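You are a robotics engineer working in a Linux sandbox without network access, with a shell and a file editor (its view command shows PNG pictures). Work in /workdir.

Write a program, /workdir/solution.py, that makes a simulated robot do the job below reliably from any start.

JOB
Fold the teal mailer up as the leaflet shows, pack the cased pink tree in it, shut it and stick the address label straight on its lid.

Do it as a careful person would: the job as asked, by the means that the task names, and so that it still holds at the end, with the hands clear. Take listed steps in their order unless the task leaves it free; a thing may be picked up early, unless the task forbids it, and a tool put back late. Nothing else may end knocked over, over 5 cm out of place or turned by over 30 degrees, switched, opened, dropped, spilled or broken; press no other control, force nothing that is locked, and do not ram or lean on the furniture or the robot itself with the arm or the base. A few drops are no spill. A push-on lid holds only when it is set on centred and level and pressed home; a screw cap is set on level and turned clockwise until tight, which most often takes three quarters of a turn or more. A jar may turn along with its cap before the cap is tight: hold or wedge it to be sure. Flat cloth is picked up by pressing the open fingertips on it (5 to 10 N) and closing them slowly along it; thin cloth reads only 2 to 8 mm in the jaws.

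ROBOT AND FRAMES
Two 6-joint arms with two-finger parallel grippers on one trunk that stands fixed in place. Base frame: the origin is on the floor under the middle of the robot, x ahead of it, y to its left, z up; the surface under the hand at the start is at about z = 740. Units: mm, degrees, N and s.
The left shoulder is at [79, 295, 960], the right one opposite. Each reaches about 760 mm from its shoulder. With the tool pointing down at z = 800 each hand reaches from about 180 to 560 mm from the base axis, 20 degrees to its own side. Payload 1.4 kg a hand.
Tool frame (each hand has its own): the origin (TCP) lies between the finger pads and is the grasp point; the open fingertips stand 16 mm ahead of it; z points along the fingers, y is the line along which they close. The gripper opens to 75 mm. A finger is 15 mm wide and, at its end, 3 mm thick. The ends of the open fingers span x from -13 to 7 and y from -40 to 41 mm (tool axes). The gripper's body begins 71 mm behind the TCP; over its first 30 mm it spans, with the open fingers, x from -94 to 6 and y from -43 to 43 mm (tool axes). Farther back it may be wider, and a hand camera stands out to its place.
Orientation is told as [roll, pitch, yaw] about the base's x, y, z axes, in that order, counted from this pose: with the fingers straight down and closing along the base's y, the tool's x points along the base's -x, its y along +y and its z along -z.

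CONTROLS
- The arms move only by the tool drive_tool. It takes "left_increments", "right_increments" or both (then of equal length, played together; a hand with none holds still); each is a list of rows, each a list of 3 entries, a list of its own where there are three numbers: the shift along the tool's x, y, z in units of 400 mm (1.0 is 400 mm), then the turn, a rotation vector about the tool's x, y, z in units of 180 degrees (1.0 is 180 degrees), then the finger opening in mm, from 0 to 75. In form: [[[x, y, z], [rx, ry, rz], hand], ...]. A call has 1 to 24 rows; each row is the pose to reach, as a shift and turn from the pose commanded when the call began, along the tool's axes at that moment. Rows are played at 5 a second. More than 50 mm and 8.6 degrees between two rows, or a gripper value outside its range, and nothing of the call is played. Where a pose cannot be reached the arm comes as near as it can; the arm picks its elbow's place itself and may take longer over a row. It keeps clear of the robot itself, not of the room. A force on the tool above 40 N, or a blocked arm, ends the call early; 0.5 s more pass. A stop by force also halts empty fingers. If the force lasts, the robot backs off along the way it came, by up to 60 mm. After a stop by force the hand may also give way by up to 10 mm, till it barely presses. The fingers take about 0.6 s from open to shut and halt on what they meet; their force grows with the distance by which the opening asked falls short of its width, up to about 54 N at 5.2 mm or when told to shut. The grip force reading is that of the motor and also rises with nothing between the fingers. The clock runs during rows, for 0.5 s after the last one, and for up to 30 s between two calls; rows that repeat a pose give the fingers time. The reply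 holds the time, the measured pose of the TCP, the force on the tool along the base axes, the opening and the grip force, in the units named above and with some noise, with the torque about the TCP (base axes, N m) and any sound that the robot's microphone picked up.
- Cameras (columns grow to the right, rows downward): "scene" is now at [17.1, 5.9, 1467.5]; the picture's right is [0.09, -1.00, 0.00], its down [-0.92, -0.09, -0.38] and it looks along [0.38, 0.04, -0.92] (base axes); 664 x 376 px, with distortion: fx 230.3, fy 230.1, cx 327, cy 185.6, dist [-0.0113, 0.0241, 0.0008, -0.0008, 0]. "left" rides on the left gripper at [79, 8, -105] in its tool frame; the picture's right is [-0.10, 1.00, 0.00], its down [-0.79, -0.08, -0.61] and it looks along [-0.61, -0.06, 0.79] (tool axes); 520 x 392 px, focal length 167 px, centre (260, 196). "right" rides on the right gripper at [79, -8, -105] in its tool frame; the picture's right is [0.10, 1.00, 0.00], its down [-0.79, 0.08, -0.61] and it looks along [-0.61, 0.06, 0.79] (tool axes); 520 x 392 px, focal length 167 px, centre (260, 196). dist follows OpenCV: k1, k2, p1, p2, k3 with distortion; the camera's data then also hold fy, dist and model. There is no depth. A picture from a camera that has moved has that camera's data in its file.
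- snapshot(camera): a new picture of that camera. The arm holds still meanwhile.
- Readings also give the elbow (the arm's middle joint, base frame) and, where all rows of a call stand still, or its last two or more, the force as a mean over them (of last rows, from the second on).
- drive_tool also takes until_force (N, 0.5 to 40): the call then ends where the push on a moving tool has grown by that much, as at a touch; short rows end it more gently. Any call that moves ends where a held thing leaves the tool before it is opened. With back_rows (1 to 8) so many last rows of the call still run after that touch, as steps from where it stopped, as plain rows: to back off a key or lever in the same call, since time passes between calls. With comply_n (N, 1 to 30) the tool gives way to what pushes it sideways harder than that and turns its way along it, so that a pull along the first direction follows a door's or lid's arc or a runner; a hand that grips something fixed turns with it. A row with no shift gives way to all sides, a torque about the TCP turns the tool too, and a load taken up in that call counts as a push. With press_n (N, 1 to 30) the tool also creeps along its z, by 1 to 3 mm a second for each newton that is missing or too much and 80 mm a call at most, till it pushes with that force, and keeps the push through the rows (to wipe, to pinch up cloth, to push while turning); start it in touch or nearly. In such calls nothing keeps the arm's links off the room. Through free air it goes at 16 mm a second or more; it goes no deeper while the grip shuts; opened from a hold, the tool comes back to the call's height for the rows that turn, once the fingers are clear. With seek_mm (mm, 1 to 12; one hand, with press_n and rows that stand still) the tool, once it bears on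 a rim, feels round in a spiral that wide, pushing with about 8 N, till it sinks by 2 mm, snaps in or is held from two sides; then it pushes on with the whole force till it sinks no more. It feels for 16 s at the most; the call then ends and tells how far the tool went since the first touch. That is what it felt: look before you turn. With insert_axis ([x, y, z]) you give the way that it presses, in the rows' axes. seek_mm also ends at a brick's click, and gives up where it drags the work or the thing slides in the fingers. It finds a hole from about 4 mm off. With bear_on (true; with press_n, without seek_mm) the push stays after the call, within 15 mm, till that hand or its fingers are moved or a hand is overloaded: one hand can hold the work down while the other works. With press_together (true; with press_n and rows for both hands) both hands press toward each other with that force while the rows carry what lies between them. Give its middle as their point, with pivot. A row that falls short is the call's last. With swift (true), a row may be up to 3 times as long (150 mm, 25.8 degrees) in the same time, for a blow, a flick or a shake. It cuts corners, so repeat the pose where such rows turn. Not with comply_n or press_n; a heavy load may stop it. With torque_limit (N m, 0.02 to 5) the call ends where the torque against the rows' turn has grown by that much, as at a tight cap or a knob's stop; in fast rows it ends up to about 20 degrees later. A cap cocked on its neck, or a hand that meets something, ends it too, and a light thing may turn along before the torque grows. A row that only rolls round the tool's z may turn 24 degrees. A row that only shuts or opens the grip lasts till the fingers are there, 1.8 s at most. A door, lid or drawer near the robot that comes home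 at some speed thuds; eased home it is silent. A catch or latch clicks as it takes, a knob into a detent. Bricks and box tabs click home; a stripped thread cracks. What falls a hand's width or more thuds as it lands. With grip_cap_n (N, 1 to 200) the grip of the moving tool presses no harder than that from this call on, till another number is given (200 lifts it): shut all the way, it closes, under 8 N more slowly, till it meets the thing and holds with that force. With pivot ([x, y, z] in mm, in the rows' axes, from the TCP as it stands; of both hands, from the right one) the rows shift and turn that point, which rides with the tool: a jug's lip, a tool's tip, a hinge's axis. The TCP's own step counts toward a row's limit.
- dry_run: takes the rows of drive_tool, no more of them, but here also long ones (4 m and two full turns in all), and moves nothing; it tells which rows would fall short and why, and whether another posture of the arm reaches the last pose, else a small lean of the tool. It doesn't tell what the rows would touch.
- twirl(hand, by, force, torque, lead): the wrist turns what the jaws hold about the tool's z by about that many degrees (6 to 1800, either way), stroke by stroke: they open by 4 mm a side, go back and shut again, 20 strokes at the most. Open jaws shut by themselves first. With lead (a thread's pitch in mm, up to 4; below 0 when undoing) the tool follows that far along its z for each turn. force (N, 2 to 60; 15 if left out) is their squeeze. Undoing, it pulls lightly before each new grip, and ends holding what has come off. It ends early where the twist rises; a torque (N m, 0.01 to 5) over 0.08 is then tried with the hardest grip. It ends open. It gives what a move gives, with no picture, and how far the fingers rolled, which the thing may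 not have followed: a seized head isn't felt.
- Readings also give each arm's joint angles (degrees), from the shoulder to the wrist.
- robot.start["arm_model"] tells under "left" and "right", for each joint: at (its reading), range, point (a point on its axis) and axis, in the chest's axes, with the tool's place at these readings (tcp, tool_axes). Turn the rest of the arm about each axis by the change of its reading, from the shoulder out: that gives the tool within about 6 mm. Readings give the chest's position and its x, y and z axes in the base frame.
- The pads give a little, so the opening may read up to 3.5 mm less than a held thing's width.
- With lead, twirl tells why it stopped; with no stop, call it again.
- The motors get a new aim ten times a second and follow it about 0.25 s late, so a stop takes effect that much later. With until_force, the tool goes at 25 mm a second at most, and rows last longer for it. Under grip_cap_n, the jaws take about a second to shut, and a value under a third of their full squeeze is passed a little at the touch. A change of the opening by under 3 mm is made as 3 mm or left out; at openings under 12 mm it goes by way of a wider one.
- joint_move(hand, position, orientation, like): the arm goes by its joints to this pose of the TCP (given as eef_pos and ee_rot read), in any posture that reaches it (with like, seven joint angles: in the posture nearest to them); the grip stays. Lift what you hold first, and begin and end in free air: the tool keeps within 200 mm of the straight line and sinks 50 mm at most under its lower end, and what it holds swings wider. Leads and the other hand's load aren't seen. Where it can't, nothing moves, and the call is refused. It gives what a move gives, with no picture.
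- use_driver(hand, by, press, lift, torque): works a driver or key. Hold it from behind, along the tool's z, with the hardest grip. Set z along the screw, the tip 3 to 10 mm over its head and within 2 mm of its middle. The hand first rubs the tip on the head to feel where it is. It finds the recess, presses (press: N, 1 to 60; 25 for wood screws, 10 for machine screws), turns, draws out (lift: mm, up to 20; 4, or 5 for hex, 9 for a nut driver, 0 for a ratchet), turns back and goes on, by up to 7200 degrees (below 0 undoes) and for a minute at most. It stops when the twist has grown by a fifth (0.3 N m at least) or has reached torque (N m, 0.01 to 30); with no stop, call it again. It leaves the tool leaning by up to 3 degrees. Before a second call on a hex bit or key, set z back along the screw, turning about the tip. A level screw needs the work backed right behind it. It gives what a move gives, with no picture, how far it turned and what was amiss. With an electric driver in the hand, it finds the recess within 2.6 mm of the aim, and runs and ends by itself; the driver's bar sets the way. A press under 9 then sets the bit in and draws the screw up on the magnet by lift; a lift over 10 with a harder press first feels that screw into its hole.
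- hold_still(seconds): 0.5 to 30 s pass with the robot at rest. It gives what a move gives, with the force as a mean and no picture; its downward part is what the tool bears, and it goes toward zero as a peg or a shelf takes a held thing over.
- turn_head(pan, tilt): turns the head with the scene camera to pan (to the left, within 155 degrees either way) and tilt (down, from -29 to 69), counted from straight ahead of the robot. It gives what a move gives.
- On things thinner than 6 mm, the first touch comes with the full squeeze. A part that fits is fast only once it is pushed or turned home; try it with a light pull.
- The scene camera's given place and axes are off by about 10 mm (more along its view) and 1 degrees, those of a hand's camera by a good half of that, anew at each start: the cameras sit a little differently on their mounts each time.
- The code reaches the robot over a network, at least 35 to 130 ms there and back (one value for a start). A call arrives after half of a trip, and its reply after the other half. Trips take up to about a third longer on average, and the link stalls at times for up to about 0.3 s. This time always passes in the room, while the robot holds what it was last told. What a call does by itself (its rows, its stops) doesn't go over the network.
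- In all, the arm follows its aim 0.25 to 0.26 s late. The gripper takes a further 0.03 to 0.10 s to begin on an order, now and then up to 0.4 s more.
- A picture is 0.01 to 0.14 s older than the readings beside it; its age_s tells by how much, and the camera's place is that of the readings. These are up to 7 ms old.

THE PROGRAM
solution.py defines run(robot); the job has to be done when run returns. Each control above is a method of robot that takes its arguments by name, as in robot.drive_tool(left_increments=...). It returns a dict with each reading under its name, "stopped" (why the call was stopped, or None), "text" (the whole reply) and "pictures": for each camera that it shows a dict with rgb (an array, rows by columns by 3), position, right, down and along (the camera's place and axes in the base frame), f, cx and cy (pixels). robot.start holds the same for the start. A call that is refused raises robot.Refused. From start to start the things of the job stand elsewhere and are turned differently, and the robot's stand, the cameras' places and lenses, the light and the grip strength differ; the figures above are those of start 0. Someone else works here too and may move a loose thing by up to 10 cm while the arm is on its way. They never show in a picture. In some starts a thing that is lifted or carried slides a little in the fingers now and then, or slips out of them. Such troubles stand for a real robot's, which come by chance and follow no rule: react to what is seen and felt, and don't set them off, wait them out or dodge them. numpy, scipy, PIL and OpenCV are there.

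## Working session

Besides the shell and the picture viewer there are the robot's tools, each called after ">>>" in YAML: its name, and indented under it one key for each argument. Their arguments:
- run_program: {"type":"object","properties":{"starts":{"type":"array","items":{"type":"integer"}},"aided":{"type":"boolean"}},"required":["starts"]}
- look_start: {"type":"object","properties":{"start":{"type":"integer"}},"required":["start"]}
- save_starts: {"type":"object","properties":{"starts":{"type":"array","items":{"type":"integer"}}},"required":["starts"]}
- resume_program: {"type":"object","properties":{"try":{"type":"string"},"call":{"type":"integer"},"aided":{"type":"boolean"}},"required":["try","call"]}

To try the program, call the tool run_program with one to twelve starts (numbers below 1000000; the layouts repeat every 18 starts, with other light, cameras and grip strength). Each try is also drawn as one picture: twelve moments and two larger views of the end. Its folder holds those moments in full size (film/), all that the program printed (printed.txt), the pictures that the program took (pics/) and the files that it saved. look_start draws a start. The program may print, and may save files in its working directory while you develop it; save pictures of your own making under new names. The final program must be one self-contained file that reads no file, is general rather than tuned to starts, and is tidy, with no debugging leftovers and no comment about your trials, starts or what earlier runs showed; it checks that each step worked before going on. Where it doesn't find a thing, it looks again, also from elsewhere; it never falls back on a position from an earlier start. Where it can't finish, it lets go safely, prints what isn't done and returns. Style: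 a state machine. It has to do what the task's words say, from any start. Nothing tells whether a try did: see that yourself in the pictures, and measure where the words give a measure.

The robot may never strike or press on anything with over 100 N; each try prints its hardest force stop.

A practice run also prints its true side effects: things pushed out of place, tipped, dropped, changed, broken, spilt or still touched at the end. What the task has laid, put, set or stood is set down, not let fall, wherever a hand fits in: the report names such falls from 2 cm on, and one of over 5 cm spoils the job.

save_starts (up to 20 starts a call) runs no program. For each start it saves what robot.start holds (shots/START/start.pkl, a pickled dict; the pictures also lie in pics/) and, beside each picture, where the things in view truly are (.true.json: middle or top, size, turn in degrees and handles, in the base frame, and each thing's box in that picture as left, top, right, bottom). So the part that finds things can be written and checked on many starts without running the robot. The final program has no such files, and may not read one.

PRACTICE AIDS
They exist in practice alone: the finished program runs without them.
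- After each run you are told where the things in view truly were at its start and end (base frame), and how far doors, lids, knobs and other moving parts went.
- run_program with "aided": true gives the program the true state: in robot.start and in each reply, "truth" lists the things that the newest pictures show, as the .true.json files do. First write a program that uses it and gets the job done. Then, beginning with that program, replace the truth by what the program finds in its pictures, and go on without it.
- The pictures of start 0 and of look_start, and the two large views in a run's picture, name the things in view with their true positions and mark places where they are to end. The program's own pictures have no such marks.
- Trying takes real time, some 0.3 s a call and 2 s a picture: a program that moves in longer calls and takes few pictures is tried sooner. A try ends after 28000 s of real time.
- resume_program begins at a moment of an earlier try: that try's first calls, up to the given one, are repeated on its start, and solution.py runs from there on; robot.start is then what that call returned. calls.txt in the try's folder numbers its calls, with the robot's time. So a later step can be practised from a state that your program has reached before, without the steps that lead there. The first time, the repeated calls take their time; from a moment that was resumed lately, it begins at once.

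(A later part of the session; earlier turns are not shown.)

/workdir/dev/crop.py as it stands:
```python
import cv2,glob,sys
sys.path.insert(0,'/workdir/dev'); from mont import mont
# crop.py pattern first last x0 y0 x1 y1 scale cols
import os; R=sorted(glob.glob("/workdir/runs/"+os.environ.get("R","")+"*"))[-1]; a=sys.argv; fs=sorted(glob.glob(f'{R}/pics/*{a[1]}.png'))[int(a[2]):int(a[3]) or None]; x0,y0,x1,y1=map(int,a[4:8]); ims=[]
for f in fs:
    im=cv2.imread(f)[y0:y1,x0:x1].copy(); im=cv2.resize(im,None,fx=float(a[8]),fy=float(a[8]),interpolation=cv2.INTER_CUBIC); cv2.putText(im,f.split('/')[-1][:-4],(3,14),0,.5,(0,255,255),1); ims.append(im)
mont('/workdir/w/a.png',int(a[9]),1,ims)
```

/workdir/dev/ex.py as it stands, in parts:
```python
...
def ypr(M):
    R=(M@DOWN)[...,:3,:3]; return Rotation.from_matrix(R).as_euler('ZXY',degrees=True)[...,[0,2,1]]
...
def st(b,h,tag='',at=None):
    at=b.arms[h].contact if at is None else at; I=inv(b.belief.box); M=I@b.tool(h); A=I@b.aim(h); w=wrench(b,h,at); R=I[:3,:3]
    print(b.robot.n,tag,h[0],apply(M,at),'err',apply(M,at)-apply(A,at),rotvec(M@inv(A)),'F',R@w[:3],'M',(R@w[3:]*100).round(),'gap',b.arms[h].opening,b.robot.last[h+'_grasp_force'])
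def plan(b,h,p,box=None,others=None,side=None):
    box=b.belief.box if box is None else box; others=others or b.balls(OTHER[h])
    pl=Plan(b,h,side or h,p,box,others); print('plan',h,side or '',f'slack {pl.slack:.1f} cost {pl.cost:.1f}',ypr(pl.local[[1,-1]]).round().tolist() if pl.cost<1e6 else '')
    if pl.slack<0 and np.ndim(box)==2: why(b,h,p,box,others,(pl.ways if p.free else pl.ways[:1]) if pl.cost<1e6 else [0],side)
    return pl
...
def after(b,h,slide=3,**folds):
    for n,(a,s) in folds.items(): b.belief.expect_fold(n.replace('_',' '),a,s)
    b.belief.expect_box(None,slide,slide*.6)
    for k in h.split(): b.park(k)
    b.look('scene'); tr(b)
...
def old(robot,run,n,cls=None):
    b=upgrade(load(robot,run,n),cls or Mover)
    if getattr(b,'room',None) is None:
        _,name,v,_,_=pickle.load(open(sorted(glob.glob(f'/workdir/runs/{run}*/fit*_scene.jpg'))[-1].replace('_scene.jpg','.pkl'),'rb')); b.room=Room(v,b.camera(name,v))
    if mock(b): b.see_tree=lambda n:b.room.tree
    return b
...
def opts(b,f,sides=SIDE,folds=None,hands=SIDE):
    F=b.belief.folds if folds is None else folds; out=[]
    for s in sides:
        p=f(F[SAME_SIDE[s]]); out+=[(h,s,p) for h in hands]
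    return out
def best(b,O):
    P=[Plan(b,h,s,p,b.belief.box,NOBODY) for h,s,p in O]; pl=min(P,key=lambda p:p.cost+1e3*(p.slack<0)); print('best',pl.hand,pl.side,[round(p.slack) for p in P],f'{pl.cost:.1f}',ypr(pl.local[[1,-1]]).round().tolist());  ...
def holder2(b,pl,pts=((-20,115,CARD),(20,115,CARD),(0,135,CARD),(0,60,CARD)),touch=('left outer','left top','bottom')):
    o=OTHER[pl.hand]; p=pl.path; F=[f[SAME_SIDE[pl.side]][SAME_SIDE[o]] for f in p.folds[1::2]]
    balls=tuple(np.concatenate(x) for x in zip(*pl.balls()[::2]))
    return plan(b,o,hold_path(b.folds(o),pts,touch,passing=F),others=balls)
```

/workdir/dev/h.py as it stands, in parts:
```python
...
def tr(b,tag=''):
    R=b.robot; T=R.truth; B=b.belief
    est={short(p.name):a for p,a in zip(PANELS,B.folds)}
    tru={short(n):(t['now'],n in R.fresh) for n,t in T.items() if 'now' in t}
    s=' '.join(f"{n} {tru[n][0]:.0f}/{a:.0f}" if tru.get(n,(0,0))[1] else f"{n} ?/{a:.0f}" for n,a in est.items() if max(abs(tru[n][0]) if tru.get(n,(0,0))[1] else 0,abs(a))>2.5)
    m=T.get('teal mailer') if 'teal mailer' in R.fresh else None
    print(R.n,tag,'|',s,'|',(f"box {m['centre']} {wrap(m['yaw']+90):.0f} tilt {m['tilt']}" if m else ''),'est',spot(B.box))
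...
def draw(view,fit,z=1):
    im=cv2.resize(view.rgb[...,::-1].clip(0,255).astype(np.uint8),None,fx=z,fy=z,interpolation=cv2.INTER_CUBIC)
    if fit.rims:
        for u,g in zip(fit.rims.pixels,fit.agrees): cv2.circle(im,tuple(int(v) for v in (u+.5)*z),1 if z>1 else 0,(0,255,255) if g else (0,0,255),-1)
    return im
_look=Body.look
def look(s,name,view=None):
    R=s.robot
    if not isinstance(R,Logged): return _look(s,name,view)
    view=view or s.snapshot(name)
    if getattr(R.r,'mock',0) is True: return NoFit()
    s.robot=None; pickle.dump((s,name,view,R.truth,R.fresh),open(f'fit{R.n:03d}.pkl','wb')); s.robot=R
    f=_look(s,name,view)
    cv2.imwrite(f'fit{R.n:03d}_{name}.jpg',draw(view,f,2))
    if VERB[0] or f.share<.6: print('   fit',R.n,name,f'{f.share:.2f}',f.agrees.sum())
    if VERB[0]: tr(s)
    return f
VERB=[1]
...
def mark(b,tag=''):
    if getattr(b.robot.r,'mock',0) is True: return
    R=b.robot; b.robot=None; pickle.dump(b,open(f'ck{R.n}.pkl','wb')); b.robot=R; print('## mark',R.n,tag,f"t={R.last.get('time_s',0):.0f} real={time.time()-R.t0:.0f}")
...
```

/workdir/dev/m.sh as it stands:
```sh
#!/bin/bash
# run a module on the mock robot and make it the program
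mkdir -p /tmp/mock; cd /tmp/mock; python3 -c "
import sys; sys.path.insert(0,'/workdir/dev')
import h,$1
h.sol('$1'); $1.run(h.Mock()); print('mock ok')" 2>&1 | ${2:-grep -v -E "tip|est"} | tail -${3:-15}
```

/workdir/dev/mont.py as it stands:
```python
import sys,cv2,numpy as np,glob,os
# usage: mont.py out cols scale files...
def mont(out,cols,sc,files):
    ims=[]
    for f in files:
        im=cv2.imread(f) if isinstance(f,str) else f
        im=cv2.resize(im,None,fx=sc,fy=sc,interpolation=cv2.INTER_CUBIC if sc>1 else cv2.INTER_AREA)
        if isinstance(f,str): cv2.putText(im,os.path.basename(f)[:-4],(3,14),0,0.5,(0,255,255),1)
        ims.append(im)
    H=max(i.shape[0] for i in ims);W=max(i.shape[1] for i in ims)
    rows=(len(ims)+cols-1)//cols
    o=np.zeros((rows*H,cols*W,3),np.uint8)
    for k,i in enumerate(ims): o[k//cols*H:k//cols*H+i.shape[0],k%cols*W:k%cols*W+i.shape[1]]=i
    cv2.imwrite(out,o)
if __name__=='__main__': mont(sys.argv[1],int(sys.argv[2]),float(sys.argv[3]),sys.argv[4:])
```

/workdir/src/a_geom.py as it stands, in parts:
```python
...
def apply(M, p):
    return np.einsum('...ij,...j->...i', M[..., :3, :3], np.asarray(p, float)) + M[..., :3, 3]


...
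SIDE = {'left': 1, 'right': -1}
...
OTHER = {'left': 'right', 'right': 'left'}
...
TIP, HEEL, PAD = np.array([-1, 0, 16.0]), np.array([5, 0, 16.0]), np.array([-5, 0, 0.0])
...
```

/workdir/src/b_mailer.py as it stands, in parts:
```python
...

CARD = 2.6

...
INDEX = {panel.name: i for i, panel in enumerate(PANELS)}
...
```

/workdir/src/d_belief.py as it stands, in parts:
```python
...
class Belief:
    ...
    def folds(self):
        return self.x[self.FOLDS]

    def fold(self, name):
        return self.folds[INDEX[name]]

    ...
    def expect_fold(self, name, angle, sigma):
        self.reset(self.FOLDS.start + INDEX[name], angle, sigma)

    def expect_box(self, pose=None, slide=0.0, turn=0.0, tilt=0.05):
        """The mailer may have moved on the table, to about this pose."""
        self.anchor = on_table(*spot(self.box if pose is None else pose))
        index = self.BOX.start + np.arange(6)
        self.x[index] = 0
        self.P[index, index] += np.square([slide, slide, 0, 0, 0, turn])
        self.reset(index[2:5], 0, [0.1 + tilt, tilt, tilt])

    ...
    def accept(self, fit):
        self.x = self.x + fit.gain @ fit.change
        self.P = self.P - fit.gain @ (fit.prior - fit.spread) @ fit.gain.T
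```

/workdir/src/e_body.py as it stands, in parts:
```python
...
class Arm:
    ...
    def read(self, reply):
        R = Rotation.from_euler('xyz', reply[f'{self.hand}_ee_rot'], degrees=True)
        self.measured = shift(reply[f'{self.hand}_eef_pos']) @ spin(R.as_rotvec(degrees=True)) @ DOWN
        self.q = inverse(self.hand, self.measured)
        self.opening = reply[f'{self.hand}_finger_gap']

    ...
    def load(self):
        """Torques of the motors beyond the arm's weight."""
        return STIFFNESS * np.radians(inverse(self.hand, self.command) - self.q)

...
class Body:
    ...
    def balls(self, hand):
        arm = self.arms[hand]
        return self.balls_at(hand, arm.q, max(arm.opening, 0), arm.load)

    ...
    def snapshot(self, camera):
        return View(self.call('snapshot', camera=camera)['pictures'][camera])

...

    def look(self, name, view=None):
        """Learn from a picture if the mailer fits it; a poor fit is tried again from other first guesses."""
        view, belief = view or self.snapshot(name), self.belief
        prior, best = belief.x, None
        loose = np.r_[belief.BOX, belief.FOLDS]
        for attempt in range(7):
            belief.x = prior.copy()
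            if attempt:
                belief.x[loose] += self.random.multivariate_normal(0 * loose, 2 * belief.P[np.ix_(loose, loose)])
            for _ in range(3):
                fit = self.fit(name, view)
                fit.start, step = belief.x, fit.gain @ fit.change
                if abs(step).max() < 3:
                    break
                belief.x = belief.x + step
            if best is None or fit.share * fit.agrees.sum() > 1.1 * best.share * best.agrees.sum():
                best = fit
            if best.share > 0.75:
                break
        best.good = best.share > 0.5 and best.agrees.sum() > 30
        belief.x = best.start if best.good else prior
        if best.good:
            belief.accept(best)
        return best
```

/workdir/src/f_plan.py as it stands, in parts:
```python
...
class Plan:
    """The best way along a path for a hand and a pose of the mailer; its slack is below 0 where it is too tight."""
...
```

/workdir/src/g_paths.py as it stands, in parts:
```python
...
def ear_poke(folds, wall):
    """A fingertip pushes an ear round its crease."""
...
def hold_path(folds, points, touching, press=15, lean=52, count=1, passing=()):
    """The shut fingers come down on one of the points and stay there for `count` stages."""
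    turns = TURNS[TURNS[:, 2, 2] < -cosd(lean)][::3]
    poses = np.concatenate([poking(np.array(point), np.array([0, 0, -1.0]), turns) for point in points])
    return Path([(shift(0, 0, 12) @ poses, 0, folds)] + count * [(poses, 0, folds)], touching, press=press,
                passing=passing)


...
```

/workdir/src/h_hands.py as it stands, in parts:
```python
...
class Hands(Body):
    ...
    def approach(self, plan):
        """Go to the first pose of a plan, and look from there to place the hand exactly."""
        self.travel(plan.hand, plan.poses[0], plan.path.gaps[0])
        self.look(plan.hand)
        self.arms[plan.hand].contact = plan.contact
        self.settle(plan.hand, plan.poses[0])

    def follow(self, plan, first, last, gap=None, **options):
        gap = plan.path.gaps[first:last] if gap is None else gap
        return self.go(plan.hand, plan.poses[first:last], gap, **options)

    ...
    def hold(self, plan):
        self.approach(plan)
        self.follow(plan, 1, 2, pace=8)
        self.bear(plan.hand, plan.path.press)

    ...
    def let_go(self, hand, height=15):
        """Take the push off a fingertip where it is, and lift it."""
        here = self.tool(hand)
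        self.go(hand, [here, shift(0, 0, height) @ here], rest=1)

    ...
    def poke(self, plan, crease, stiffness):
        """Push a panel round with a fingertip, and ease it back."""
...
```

View /workdir/w/a.png

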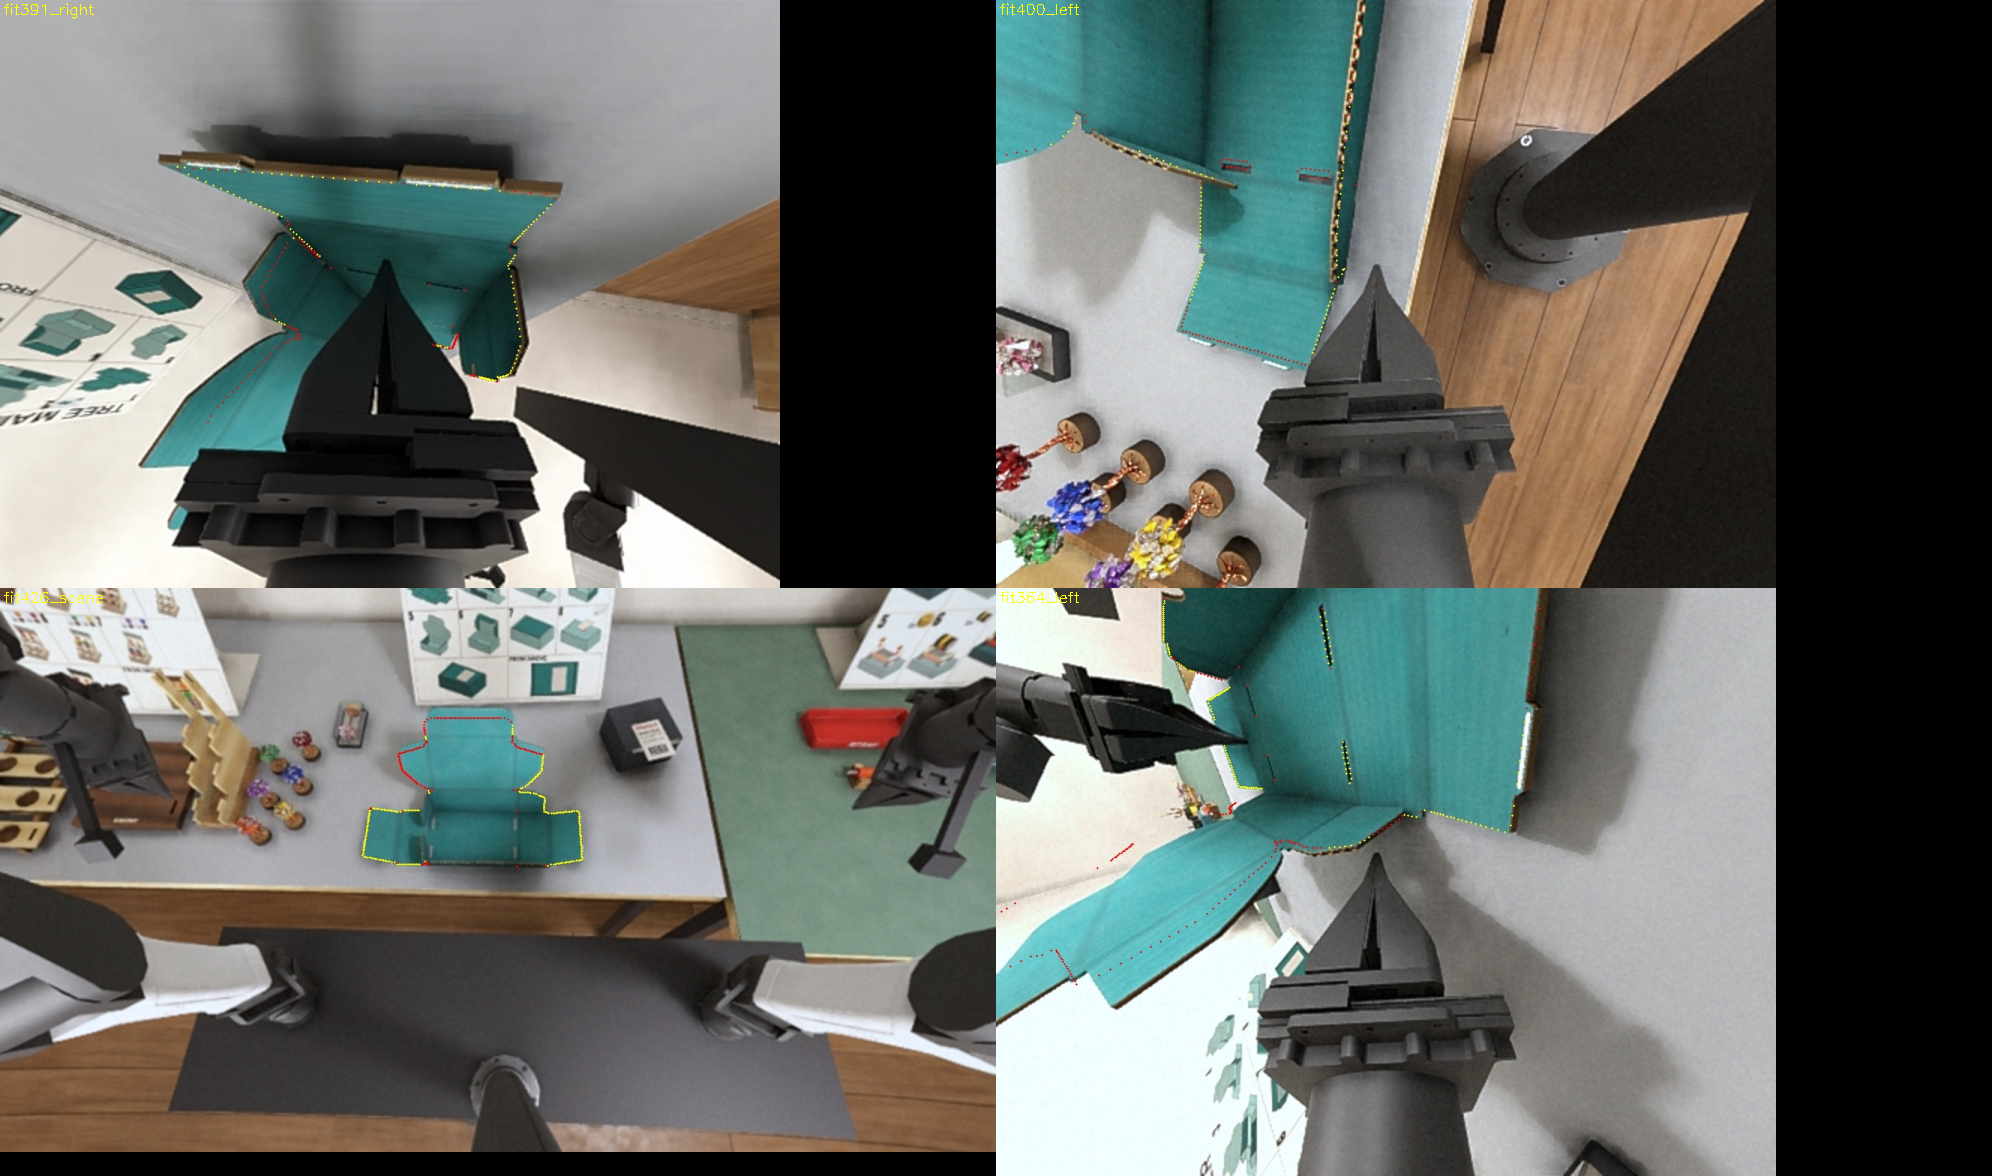

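```bash
cd /workdir/src; python3 - <<'E'
s=open('d_belief.py').read()
s=s.replace('''    def expect_box(self''','''    def doubt(self, scale=1.0):
        """Creases that have been bent creep, and the mailer is easily nudged."""
        bent = np.minimum(abs(self.folds), 50)
        bent[INDEX['lid']] = bent[INDEX['back']] / 2
        index = np.r_[self.BOX, self.FOLDS]
        self.P[index, index] += np.square(scale * np.r_[0.15, 0.15, 0, 0, 0, 0.1, 0.1 + bent / 35])

    def expect_box(self''')
open('d_belief.py','w').write(s)
s=open('e_body.py').read()
a=s.index("    def look(self, name, view=None):")
s=s[:a]+'''    def look(self, name, view=None, guesses=()):
        """Learn from a picture if the mailer fits it. Each guess (crease angles by name) is tried too;
        a poor fit is tried again with more doubt and from other first guesses."""
        view, belief = view or self.snapshot(name), self.belief
        belief.doubt()
        prior, spread, best = belief.x, belief.P, None
        loose = np.r_[belief.BOX, belief.FOLDS]
        for attempt in range(-len(guesses) - 1, 7):
            if attempt >= 0 and best.share > 0.8:
                break
            belief.x, belief.P = prior.copy(), spread.copy()
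            if attempt >= 0:
                belief.doubt(3 + 2 * min(attempt, 4))
            if attempt >= 2:
                belief.x[loose] += self.random.multivariate_normal(0 * loose, belief.P[np.ix_(loose, loose)] / 2)
            if attempt < -1:
                for crease, angle in guesses[attempt + 1].items():
                    belief.expect_fold(crease, angle, 8)
            for _ in range(3):
                fit = self.fit(name, view)
                fit.start, step = (belief.x, belief.P), fit.gain @ fit.change
                if abs(step).max() < 3:
                    break
                belief.x = belief.x + step
            fit.merit = fit.share * fit.agrees.sum() / (1.1 if attempt >= 0 else 1)
            if best is None or fit.merit > best.merit:
                best = fit
        best.good = best.share > 0.55 and best.agrees.sum() > 30
        belief.x, belief.P = best.start if best.good else (prior, spread)
        if best.good:
            belief.accept(best)
        return best
'''
open('e_body.py','w').write(s)
s=open('../dev/h.py').read()
s=s.replace("def look(s,name,view=None):","def look(s,name,view=None,guesses=()):").replace("_look(s,name,view)","_look(s,name,view,guesses)")
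open('../dev/h.py','w').write(s)
E
cd ../dev; cat > t26.py <<'E'
from ex import *
# refit a run's pictures in sequence from the first one
run,ns=sys.argv[1],sys.argv[2:]; ims=[]
for n in ns:
    b,name,v,T,fr=pickle.load(open(glob.glob(f'/workdir/runs/{run}*/fit{int(n):03d}.pkl')[0],'rb')); t=time.time()
    f=b.look(name,v); b.robot=type('R',(),dict(n=n,truth=T,fresh=fr)); print(name,f'{f.share:.2f}',f.agrees.sum(),f'{time.time()-t:.1f}s'); tr(b); ims.append(draw(v,f,1.5))
from mont import mont
mont('/workdir/w/a.png',2,1,ims)
E
python3 t26.py 051 332 353 356 364 391 400 426
cat > x9.py <<'E'
from ex import *
def run(robot):
    b=old(robot,'051',426); VERB[0]=0; B=b.belief; B.doubt(5); b.look('scene')
    for w in ('back','front'):
        pl=best(b,opts(b,lambda f:ear_poke(f,w),['right'])); ho=holder2(b,pl)
        b.hold(ho); b.poke(pl,f'left {w} ear',1.5); b.let_go(ho.hand)
        after(b,'left right',2,**{f'right_{w}_ear':(80,10)})
    mark(b,'ears')
    pl=best(b,opts(b,side_roll,['left'])); ho=holder2(b,pl); h=pl.hand; G=pl.path.gaps
    b.hold(ho); b.approach(pl); b.follow(pl,1,3,pace=10); mark(b,'under'); VERB[0]=2
    for i in range(3,len(G)):
        b.follow(pl,i,i+1,pace=8,rest=1); st(b,h); b.snapshot('scene'); b.snapshot('right'); b.robot.fresh=list(b.robot.truth); tr(b,str(pl.path.folds[i,[7,8,9]]))
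    mark(b,'end')
E
time ./m.sh x9 "grep -v est" 40
```

```text
scene 0.95 351 0.2s
332  | front ?/77 back ?/80 Linner ?/23 Rinner 18/18 | box [379.0, -54.0, 742.0] 20 tilt 0 est [378.  -60.5  20.3]
scene 0.94 356 0.2s
353  | front ?/77 back ?/77 Linner 21/23 Rinner ?/18 | box [379.0, 65.0, 741.0] 0 tilt 0 est [378.6  57.4   0.1]
right 0.81 230 0.4s
356  | front 76/75 back 74/74 Linner ?/25 Rinner 18/20 | box [379.0, 65.0, 741.0] 0 tilt 0 est [378.4  57.9  -0.1]
left 0.81 261 0.4s
364  | front ?/75 back 74/74 Lbear 4/0 Linner 21/25 Rinner 18/19 | box [379.0, 65.0, 741.0] 0 tilt 0 est [378.6  58.    0.3]
right 0.82 231 0.3s
391  | front 76/75 back 72/71 Lbear 77/80 Linner ?/22 Rinner 18/20 | box [379.0, 66.0, 742.0] 0 tilt 0 est [378.3  59.1   0. ]
left 0.87 134 0.4s
400  | front 76/77 back ?/73 Lbear 77/80 Ltop 1/3 Linner 21/20 Rinner 18/17 | box [380.0, 67.0, 741.0] 1 tilt 0 est [376.   59.4  -0.4]
scene 0.94 359 0.2s
426  | front ?/77 back ?/73 Lfear ?/80 Lbear ?/80 Ltop 1/3 Linner 21/18 Rinner ?/17 | box [380.0, 67.0, 742.0] 1 tilt 0 est [379.1  59.3   0.3]
Traceback (most recent call last):
  File "<string>", line 4, in <module>
    h.sol('x9'); x9.run(h.Mock()); print('mock ok')
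                 ~~~~~~^^^^^^^^^^
  File "/workdir/dev/x9.py", line 6, in run
    b.hold(ho); b.poke(pl,f'left {w} ear',1.5); b.let_go(ho.hand)
    ~~~~~~^^^^
  File "/workdir/src/h_hands.py", line 48, in hold
    self.approach(plan)
    ~~~~~~~~~~~~~^^^^^^
  File "/workdir/src/h_hands.py", line 32, in approach
    self.travel(plan.hand, plan.poses[0], plan.path.gaps[0])
                           ^^^^^^^^^^
  File "/workdir/src/f_plan.py", line 159, in poses
    return self.belief.box @ self.local
                             ^^^^^^^^^^
AttributeError: 'Plan' object has no attribute 'local'
plan left  slack 4.0 cost 0.5 [[-60.0, -40.0, -10.0], [-60.0, -40.0, -10.0]]
plan right  slack -99.0 cost 1000000.0 
  way 0 0:J4=124 1:J4=123
real	0m12.485s
user	0m12.768s
sys	0m0.251s
```

```bash
cd /workdir/src; cat >> j_mover.py <<'E'

    def holder(self, plan):
        """A plan for the other hand to hold the mailer down meanwhile: on a side that lies flat or is locked,
        or on the bottom."""
        folds, points = self.belief.folds, [(0, -50, CARD), (0, 50, CARD)]
        for side, s in SIDE.items():
            if np.ptp(plan.path.folds[:, SAME_SIDE[plan.side][INDEX[f'{side} inner']]]) == 0:
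                if self.belief.fold(f'{side} outer') < 8:
                    points += [(-20, 115 * s, CARD), (20, 115 * s, CARD), (0, 135 * s, CARD)]
                elif self.belief.fold(f'{side} inner') > 80:
                    points += [(x, 84.7 * s, WALL) for x in (-30, 0)]
        touching = ['bottom'] + [f'{side} {part}' for side in SIDE for part in ('outer', 'top', 'inner')]
        path = hold_path(folds, points, touching, passing=plan.path.folds[1::2, SAME_SIDE[plan.side]])
        others = [np.concatenate(part) for part in zip(*plan.balls()[::2])]
        return Plan(self, OTHER[plan.hand], 'left', path, self.belief.box, tuple(others))
E
sed -i 's/^CARD = 2.6$/CARD, WALL = 2.6, 60.5   # thickness of the card, height of a finished side/' b_mailer.py
cd ../dev; cat >> ex.py <<'E'
def holder2(b,pl):
    t=time.time(); ho=b.holder(pl); print('holder',ho.hand,f'{ho.slack:.1f} {ho.cost:.1f}',apply(ho.local[1],TIP),ypr(ho.local[1]).round(),f'{time.time()-t:.1f}s'); return ho
E
sed -i "s/print('best'/print('BEST'/" ex.py; time ./m.sh x9 "grep -v est" 40
```

```text
Traceback (most recent call last):
  File "<string>", line 4, in <module>
    h.sol('x9'); x9.run(h.Mock()); print('mock ok')
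                 ~~~~~~^^^^^^^^^^
  File "/workdir/dev/x9.py", line 5, in run
  File "/workdir/dev/ex.py", line 103, in holder2
    t=time.time(); ho=b.holder(pl); print('holder',ho.hand,f'{ho.slack:.1f} {ho.cost:.1f}',apply(ho.local[1],TIP),ypr(ho.local[1]).round(),f'{time.time()-t:.1f}s'); return ho
                                                                                                 ^^^^^^^^
AttributeError: 'Plan' object has no attribute 'local'
BEST right right [-3, 0] 1.9 [[30.0, -10.0, 50.0], [-0.0, -30.0, 50.0]]
holder left 4.0 0.5 [  2.9 130.5   7.3] [-60. -40. -10.] 5.3s
BEST left right [3, 1] 2.4 [[-105.0, 10.0, 30.0], [-90.0, 20.0, 10.0]]
real	0m18.232s
user	0m18.028s
sys	0m0.853s
```

```bash
cd /workdir/dev; sed -i "s/ear_poke(f,w),\['right'\])/ear_poke(f,w),['right'],None,['right'])/" x9.py; time ./m.sh x9 "grep -v est" 40 | cut -c1-150
```

```text
BEST right right [0] 1.9 [[30.0, -10.0, 50.0], [-0.0, -30.0, 50.0]]
holder left 4.0 0.5 [  2.9 130.5   7.3] [-60. -40. -10.] 5.3s
BEST right right [1] 2.8 [[-75.0, 10.0, 40.0], [-60.0, 20.0, 40.0]]
holder left 4.0 0.5 [  2.9 130.5   7.3] [-60. -40. -10.] 5.2s
BEST left left [1, -99] 0.6 [[-0.0, -40.0, -50.0], [-0.0, -40.0, 0.0]]
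holder right 4.4 0.4 [   1.1 -129.7    7.3] [ 75. -40. -10.] 4.5s
501  l [ -4.1 186.5  43.3] err [-0.7 -0.5  0.4] [0.  0.1 0. ] F [ 0. -0. -0.] M [-0. -0.  0.] gap 2.2 0
504  l [ -4.3 167.9  65.5] err [-0.8 -0.4  0.2] [0.  0.1 0.1] F [ 0. -0. -0.] M [-0. -0.  0.] gap 2.2 0
507  l [ -1.9 137.6  88. ] err [ 1.5 -0.2  1.8] [ 0.  -0.3  0.1] F [ 0. -0. -0.] M [-0. -0.  0.] gap 2.2 0
510  l [ -2.1 101.2  96.8] err [ 1.3 -0.6  2.1] [-0.1 -0.3  0.1] F [ 0. -0. -0.] M [-0. -0. -0.] gap 2.2 0
513  l [-3.2 85.  84.4] err [ 0.2 -0.3 -0.7] [0.1 0.1 0.1] F [ 0. -0. -0.] M [-0. -0. -0.] gap 30.0 0
516  l [-4.9 79.6 61.3] err [-1.5  0.6 -2.1] [0.2 0.3 0.1] F [ 0. -0. -0.] M [-0. -0. -0.] gap 50.0 0
519  l [-5.  77.6 47.2] err [-1.6  0.6 -2. ] [0.2 0.3 0.1] F [ 0. -0. -0.] M [-0. -0. -0.] gap 44.0 0
522  l [-3.3 79.1 38.2] err [ 0.1 -0.1 -0.8] [ 0.2  0.1 -0.1] F [ 0. -0. -0.] M [ 0.  0. -0.] gap 33.0 0
525  l [-3.4 84.3 28.2] err [ 0.1 -0.1 -0.8] [ 0.2  0.1 -0.1] F [ 0. -0. -0.] M [ 0. -0. -0.] gap 22.0 0
528  l [-4.8 86.7 23.1] err [-1.3  1.5 -2. ] [ 0.2  0.3 -0. ] F [ 0. -0. -0.] M [ 0. -0.  0.] gap 10.0 0
mock ok
real	0m25.056s
user	0m24.698s
sys	0m0.792s
```

>>> resume_program:
  try: "051_start8"
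  call: 426
  aided: true

```text
start 8: the program ran to its end; ended at 848 s after 101 calls; force stops 0; side effects: post box right side is still touched; post box left side is still touched; post box left inner is still touched; picture: runs/052_start8/film.png
truly, at the start (base frame, mm): teal mailer middle [401.0, 14.0, 741.0], turned -96.0 degrees; cased pink tree middle [578.0, 191.0, 760.0], turned 142.0 degrees; teal mailer inside top [405.0, 14.0, 743.0], turned -96.0 degrees; address label middle [566.0, -280.0, 815.0], turned -73.0 degrees; orange carnelian tree middle [371.0, 485.0, 772.0], turned -90.0 degrees; yellow citrine tree middle [406.0, 425.0, 772.0], turned -90.0 degrees; purple amethyst tree middle [451.0, 485.0, 772.0], turned -90.0 degrees; blue sodalite tree middle [486.0, 425.0, 772.0], turned -90.0 degrees; stepped side middle [483.0, 551.0, 850.0], turned -90.0 degrees; stepped side middle [483.0, 599.0, 850.0], turned -90.0 degrees; slotted block middle [484.0, 575.0, 750.0], turned -90.0 degrees; green aventurine tree middle [536.0, 485.0, 772.0], turned -90.0 degrees; new roller middle [531.0, -750.0, 766.0], turned -90.0 degrees; roller cradle middle [531.0, -745.0, 752.0], turned -90.0 degrees; red garnet tree middle [571.0, 425.0, 772.0], turned -90.0 degrees; teal mailer left inner wall middle [421.0, 195.0, 741.0], turned to 0.0 degrees (shut 90.0, open 0.0)
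truly, at the end (base frame, mm): teal mailer middle [385.0, 67.0, 741.0], turned -91.0 degrees; cased pink tree middle [641.0, 347.0, 760.0], turned 179.0 degrees; teal mailer inside top [389.0, 67.0, 743.0], turned -91.0 degrees; address label middle [566.0, -280.0, 815.0], turned -73.0 degrees; teal mailer left wall top middle [386.0, 153.0, 803.0], turned to 16.7 degrees (shut 90.0, open 0.0); teal mailer right wall top middle [382.0, -83.0, 741.0], turned to 0.4 degrees (shut 90.0, open 0.0); teal mailer left inner wall middle [386.0, 129.0, 788.0], turned to 110.8 degrees (shut 90.0, open 0.0); teal mailer right outer wall middle [383.0, -51.0, 741.0], turned to -0.0 degrees (shut 90.0, open 0.0); teal mailer left outer wall middle [387.0, 154.0, 771.0], turned to 91.1 degrees (shut 90.0, open 0.0); teal mailer right inner wall middle [382.0, -114.0, 751.0], turned to 18.2 degrees (shut 90.0, open 0.0); teal mailer left front ear middle [344.0, 151.0, 776.0], turned to 92.5 degrees (shut 90.0, open 0.0); teal mailer left back ear middle [429.0, 150.0, 776.0], turned to 92.4 degrees (shut 90.0, open 0.0); teal mailer right front ear middle [341.0, -22.0, 776.0], turned to 81.3 degrees (shut 90.0, open 0.0); teal mailer right back ear middle [427.0, -26.0, 776.0], turned to 75.6 degrees (shut 90.0, open 0.0); teal mailer front wall middle [317.0, 68.0, 769.0], turned to 72.7 degrees (shut 90.0, open 0.0); teal mailer left lid wing middle [482.0, 163.0, 852.0], turned to 0.5 degrees (shut 90.0, open 0.0)
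truly, parts that move: teal mailer left inner wall turns from 90 (shut) to 0 (open) degrees: 0 at the start, 0 to 110.8 on the way, 110.8 at the end; teal mailer right front ear turns from 90 (shut) to 0 (open) degrees: -1.4 at the start, -1.4 to 139.9 on the way, 81.3 at the end; teal mailer right inner wall turns from 90 (shut) to 0 (open) degrees: 18.2 at the start, 18.2 to 18.2 on the way, 18.2 at the end; teal mailer right wall top turns from 90 (shut) to 0 (open) degrees: 0.1 at the start, 0.1 to 0.4 on the way, 0.4 at the end; teal mailer front wall turns from 90 (shut) to 0 (open) degrees: 79.9 at the start, 72.2 to 81.9 on the way, 72.7 at the end; teal mailer left front ear turns from 90 (shut) to 0 (open) degrees: -1.4 at the start, -1.4 to 141.6 on the way, 92.5 at the end; teal mailer left outer wall turns from 90 (shut) to 0 (open) degrees: -0.2 at the start, -1.7 to 95.2 on the way, 91.1 at the end; teal mailer back wall turns from 90 (shut) to 0 (open) degrees: 66.1 at the start, 64.6 to 79.9 on the way, 71.2 at the end
 2.4 -2.1  0.7] M [  9.  70. -28.] gap 0.0 41.3
506 [45. 12. 34.] | front 73/73 back 72/72 Lfear 82/92 Lbear 77/77 Louter 17/-0 Ltop 10/3 Linner 40/19 Rfear 81/84 Rbear 76/84 Router 12/-0 Rinner 18/19 | box [380.0, 65.0, 759.0] 1 tilt 12 est [379.4  59.2   0.3]
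507  l [  1.4 108.4  95.7] err [4.9 6.5 1.1] [ 1.2 -1.5  1.2] F [ 2.2 -2.3  3.2] M [ 45. 125.  -5.] gap 0.0 41.2
509 [65. 18. 36.] | front 73/73 back 72/72 Lfear 82/92 Lbear 80/77 Louter 64/-0 Ltop 5/3 Linner 27/19 Rfear 81/84 Rbear 76/84 Router 7/-0 Rinner 18/19 | box [380.0, 66.0, 752.0] 1 tilt 7 est [379.4  59.2   0.3]
510  l [-1.  93.6 84. ] err [ 2.4  8.3 -1.1] [ 1.6 -0.7  1.3] F [ 3.  -3.1  0.3] M [34. 96.  7.] gap 30.0 0.1
512 [82. 25. 40.] | front 73/73 back 72/72 Lfear 92/92 Lbear 91/77 Louter 91/-0 Ltop 5/3 Linner 28/19 Rfear 81/84 Rbear 76/84 Rinner 18/19 | box [380.0, 67.0, 743.0] 1 tilt 1 est [379.4  59.2   0.3]
513  l [ 7.  80.8 71.1] err [10.4  1.7  7.7] [-0.1 -2.7  1.3] F [ 1.5 -1.8 -1.8] M [17. 53. -2.] gap 50.0 0.0
515 [89. 40. 50.] | front 73/73 back 72/72 Lfear 107/92 Lbear 106/77 Louter 95/-0 Ltop 18/3 Linner 52/19 Rfear 81/84 Rbear 76/84 Rinner 18/19 | box [380.0, 67.0, 741.0] 1 tilt 0 est [379.4  59.2   0.3]
516  l [12.1 70.6 64.9] err [15.5 -6.4 15.7] [-1.7 -4.1  0.7] F [ 2.2 -0.4 -4.5] M [ -3.  32. -14.] gap 44.6 0.1
518 [89. 55. 60.] | front 73/73 back 72/72 Lfear 102/92 Lbear 101/77 Louter 94/-0 Ltop 27/3 Linner 60/19 Rfear 81/84 Rbear 76/84 Rinner 18/19 | box [380.0, 67.0, 741.0] 1 tilt 0 est [379.4  59.2   0.3]
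519  l [13.9 70.6 55. ] err [17.3 -8.6 16. ] [-1.9 -4.2  0.4] F [ 1.5 -1.  -3.5] M [20. 39.  7.] gap 32.8 0.2
521 [89. 70. 72.] | front 73/73 back 71/72 Lfear 102/92 Lbear 101/77 Louter 94/-0 Ltop 27/3 Linner 87/19 Rfear 81/84 Rbear 76/84 Rinner 18/19 | box [380.0, 67.0, 741.0] 1 tilt 0 est [379.4  59.2   0.3]
522  l [20.9 73.7 54.9] err [ 24.3 -10.7  25.9] [-2.8 -6.3  1. ] F [ 5.5 -4.3 -9.4] M [74. 64. 44.] gap 25.0 25.4
524 [89. 85. 83.] | front 73/73 back 71/72 Lfear 93/92 Lbear 93/77 Louter 91/-0 Ltop 18/3 Linner 108/19 Rfear 81/84 Rbear 76/84 Rinner 18/19 | box [385.0, 67.0, 741.0] -1 tilt 0 est [379.4  59.2   0.3]
525  l [21.  74.4 55.1] err [ 24.4 -10.8  30. ] [-2.9 -6.8  1.3] F [  8.3  -3.5 -14.9] M [49. 25. 17.] gap 23.2 45.3
527 [90. 90. 90.] | front 73/73 back 71/72 Lfear 92/92 Lbear 92/77 Louter 91/-0 Ltop 17/3 Linner 111/19 Rfear 81/84 Rbear 76/84 Rinner 18/19 | box [385.0, 67.0, 741.0] -1 tilt 0 est [379.4  59.2   0.3]
## mark 527 end t=847 real=224
```

```bash
cd /workdir; cat runs/052*/printed.txt | cut -c1-200 | head -20; python3 dev/crop.py scene -10 0 230 110 400 230 2 4
```

```text
BEST right right [0] 2.0 [[45.0, -20.0, 50.0], [-0.0, -30.0, 50.0]]
holder left 4.0 0.5 [  2.9 130.5   7.3] [-60. -40. -10.] 5.7s
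457  | front ?/74 back ?/73 Lfear ?/88 Lbear ?/91 Ltop 1/3 Linner 21/18 Rbear ?/80 Rinner ?/21 | box [380.0, 67.0, 742.0] 1 tilt 0 est [378.8  59.4   0.3]
BEST right right [0] 3.0 [[-75.0, 10.0, 40.0], [-60.0, 20.0, 40.0]]
holder left 3.7 0.5 [  2.9 130.5   7.3] [-60. -40. -10.] 5.6s
485  | front ?/72 back ?/74 Lfear ?/89 Lbear ?/91 Ltop 1/3 Linner 21/19 Rfear ?/80 Rbear ?/81 Rinner ?/20 | box [380.0, 67.0, 742.0] 1 tilt 0 est [379.2  59.3   0.4]
## mark 485 ears t=808 real=151
BEST left left [3, -99] 0.5 [[-0.0, -40.0, -50.0], [-0.0, -40.0, 0.0]]
holder right 4.4 0.4 [   2.9 -130.5    7.3] [ 60. -40.  10.] 4.7s
## mark 497 under t=831 real=183
498  l [ -2.6 189.6  42. ] err [ 0.8  2.6 -0.9] [ 0.5 -0.1  0.3] F [-0.8 -2.9  1.2] M [ 32. -11.  48.] gap 0.0 41.4
500 [10.  5. 30.] | front 73/73 back 72/72 Lfear 83/92 Lbear 77/77 Louter 6/-0 Ltop 5/3 Linner 31/19 Rfear 82/84 Rbear 76/84 Rinner 18/19 | box [380.0, 67.0, 743.0] 1 tilt 1 est [379.4  59.2   0.3]
501  l [ -1.5 172.2  64. ] err [ 1.9  4.  -1.2] [ 0.9 -0.5  1. ] F [0.5 0.  3.2] M [ 34.  74. -39.] gap 0.0 40.7
503 [25.  8. 32.] | front 73/73 back 72/72 Lfear 83/92 Lbear 77/77 Louter 10/-0 Ltop 8/3 Linner 38/19 Rfear 81/84 Rbear 76/84 Router 4/-0 Rinner 18/19 | box [380.0, 67.0, 748.0] 1 tilt 4 est [379.4  5
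504  l [  1.4 146.9  85.9] err [ 4.8  9.1 -0.3] [ 1.9 -1.   1.8] F [ 2.4 -2.1  0.7] M [  9.  70. -28.] gap 0.0 41.3
506 [45. 12. 34.] | front 73/73 back 72/72 Lfear 82/92 Lbear 77/77 Louter 17/-0 Ltop 10/3 Linner 40/19 Rfear 81/84 Rbear 76/84 Router 12/-0 Rinner 18/19 | box [380.0, 65.0, 759.0] 1 tilt 12 est [379.4
507  l [  1.4 108.4  95.7] err [4.9 6.5 1.1] [ 1.2 -1.5  1.2] F [ 2.2 -2.3  3.2] M [ 45. 125.  -5.] gap 0.0 41.2
509 [65. 18. 36.] | front 73/73 back 72/72 Lfear 82/92 Lbear 80/77 Louter 64/-0 Ltop 5/3 Linner 27/19 Rfear 81/84 Rbear 76/84 Router 7/-0 Rinner 18/19 | box [380.0, 66.0, 752.0] 1 tilt 7 est [379.4  5
510  l [-1.  93.6 84. ] err [ 2.4  8.3 -1.1] [ 1.6 -0.7  1.3] F [ 3.  -3.1  0.3] M [34. 96.  7.] gap 30.0 0.1
512 [82. 25. 40.] | front 73/73 back 72/72 Lfear 92/92 Lbear 91/77 Louter 91/-0 Ltop 5/3 Linner 28/19 Rfear 81/84 Rbear 76/84 Rinner 18/19 | box [380.0, 67.0, 743.0] 1 tilt 1 est [379.4  59.2   0.3]
```

View /workdir/w/a.png

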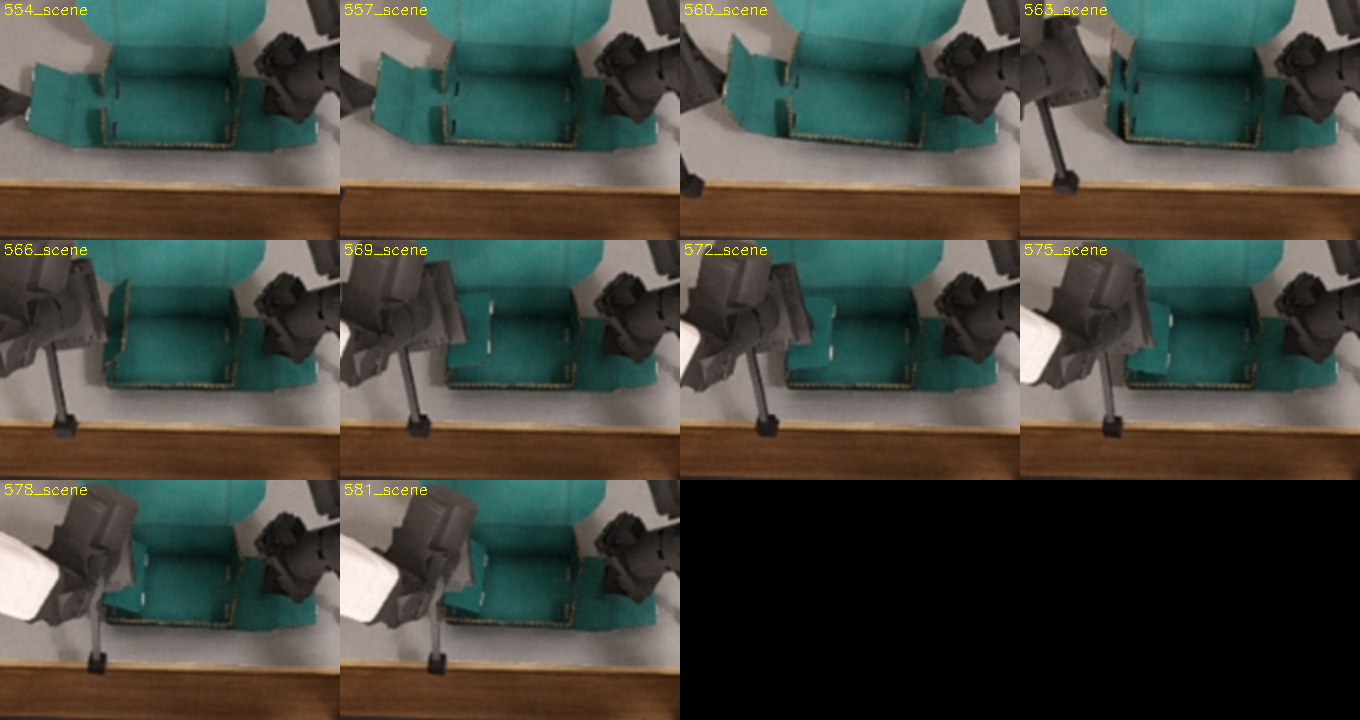

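```bash
cd /workdir; ls runs/052*/pics | tail -8; python3 - <<'E'
import cv2,glob,sys
sys.path.insert(0,'dev'); from mont import mont
f=sorted(glob.glob('runs/052*/pics/*right.png'))
a=cv2.imread(glob.glob('runs/052*/film.png')[0])
mont('w/a.png',2,1.3,[f[-4],f[-1],a[600:1000,694:1226].copy(),a[620:980,60:580].copy()])
E
grep -l "dwell" runs/0*/printed.txt | head; grep -h "top\b.*|\|dwell" $(grep -l "dwell" runs/0*/printed.txt | tail -1) | cut -c1-160
```

```text
578_scene.json
578_scene.png
579_right.json
579_right.png
581_scene.json
581_scene.png
582_right.json
582_right.png
runs/028_start8/printed.txt
65  | Linner 28/18 Ltop 4/0 | box [401.0, 11.0, 741.0] -6 tilt 0 est [399.7   9.8  -6.2]
67 top | Linner 132/18 Ltop 8/0 | box [402.0, 13.0, 742.0] -7 tilt 0 est [399.7   9.8  -6.2]
70 dwell 0 real 20 | Linner 72/18 | box [403.0, 13.0, 742.0] -6 tilt 0 est [399.7   9.8  -6.2]
73 top | Linner 134/18 Ltop 6/0 | box [404.0, 14.0, 742.0] -6 tilt 0 est [399.7   9.8  -6.2]
77 dwell 30 real 49 | Linner 80/18 | box [403.0, 12.0, 742.0] -6 tilt 0 est [399.7   9.8  -6.2]
80 top | Linner 135/18 Ltop 5/0 | box [404.0, 14.0, 742.0] -6 tilt 0 est [399.7   9.8  -6.2]
85 dwell 60 real 91 | Linner 80/18 | box [404.0, 13.0, 742.0] -7 tilt 0 est [399.7   9.8  -6.2]
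88 top | Linner 136/18 Ltop 5/0 | box [406.0, 14.0, 742.0] -6 tilt 0 est [399.7   9.8  -6.2]
95 dwell 120 real 155 | Linner 81/18 | box [405.0, 13.0, 742.0] -6 tilt 0 est [399.7   9.8  -6.2]
```

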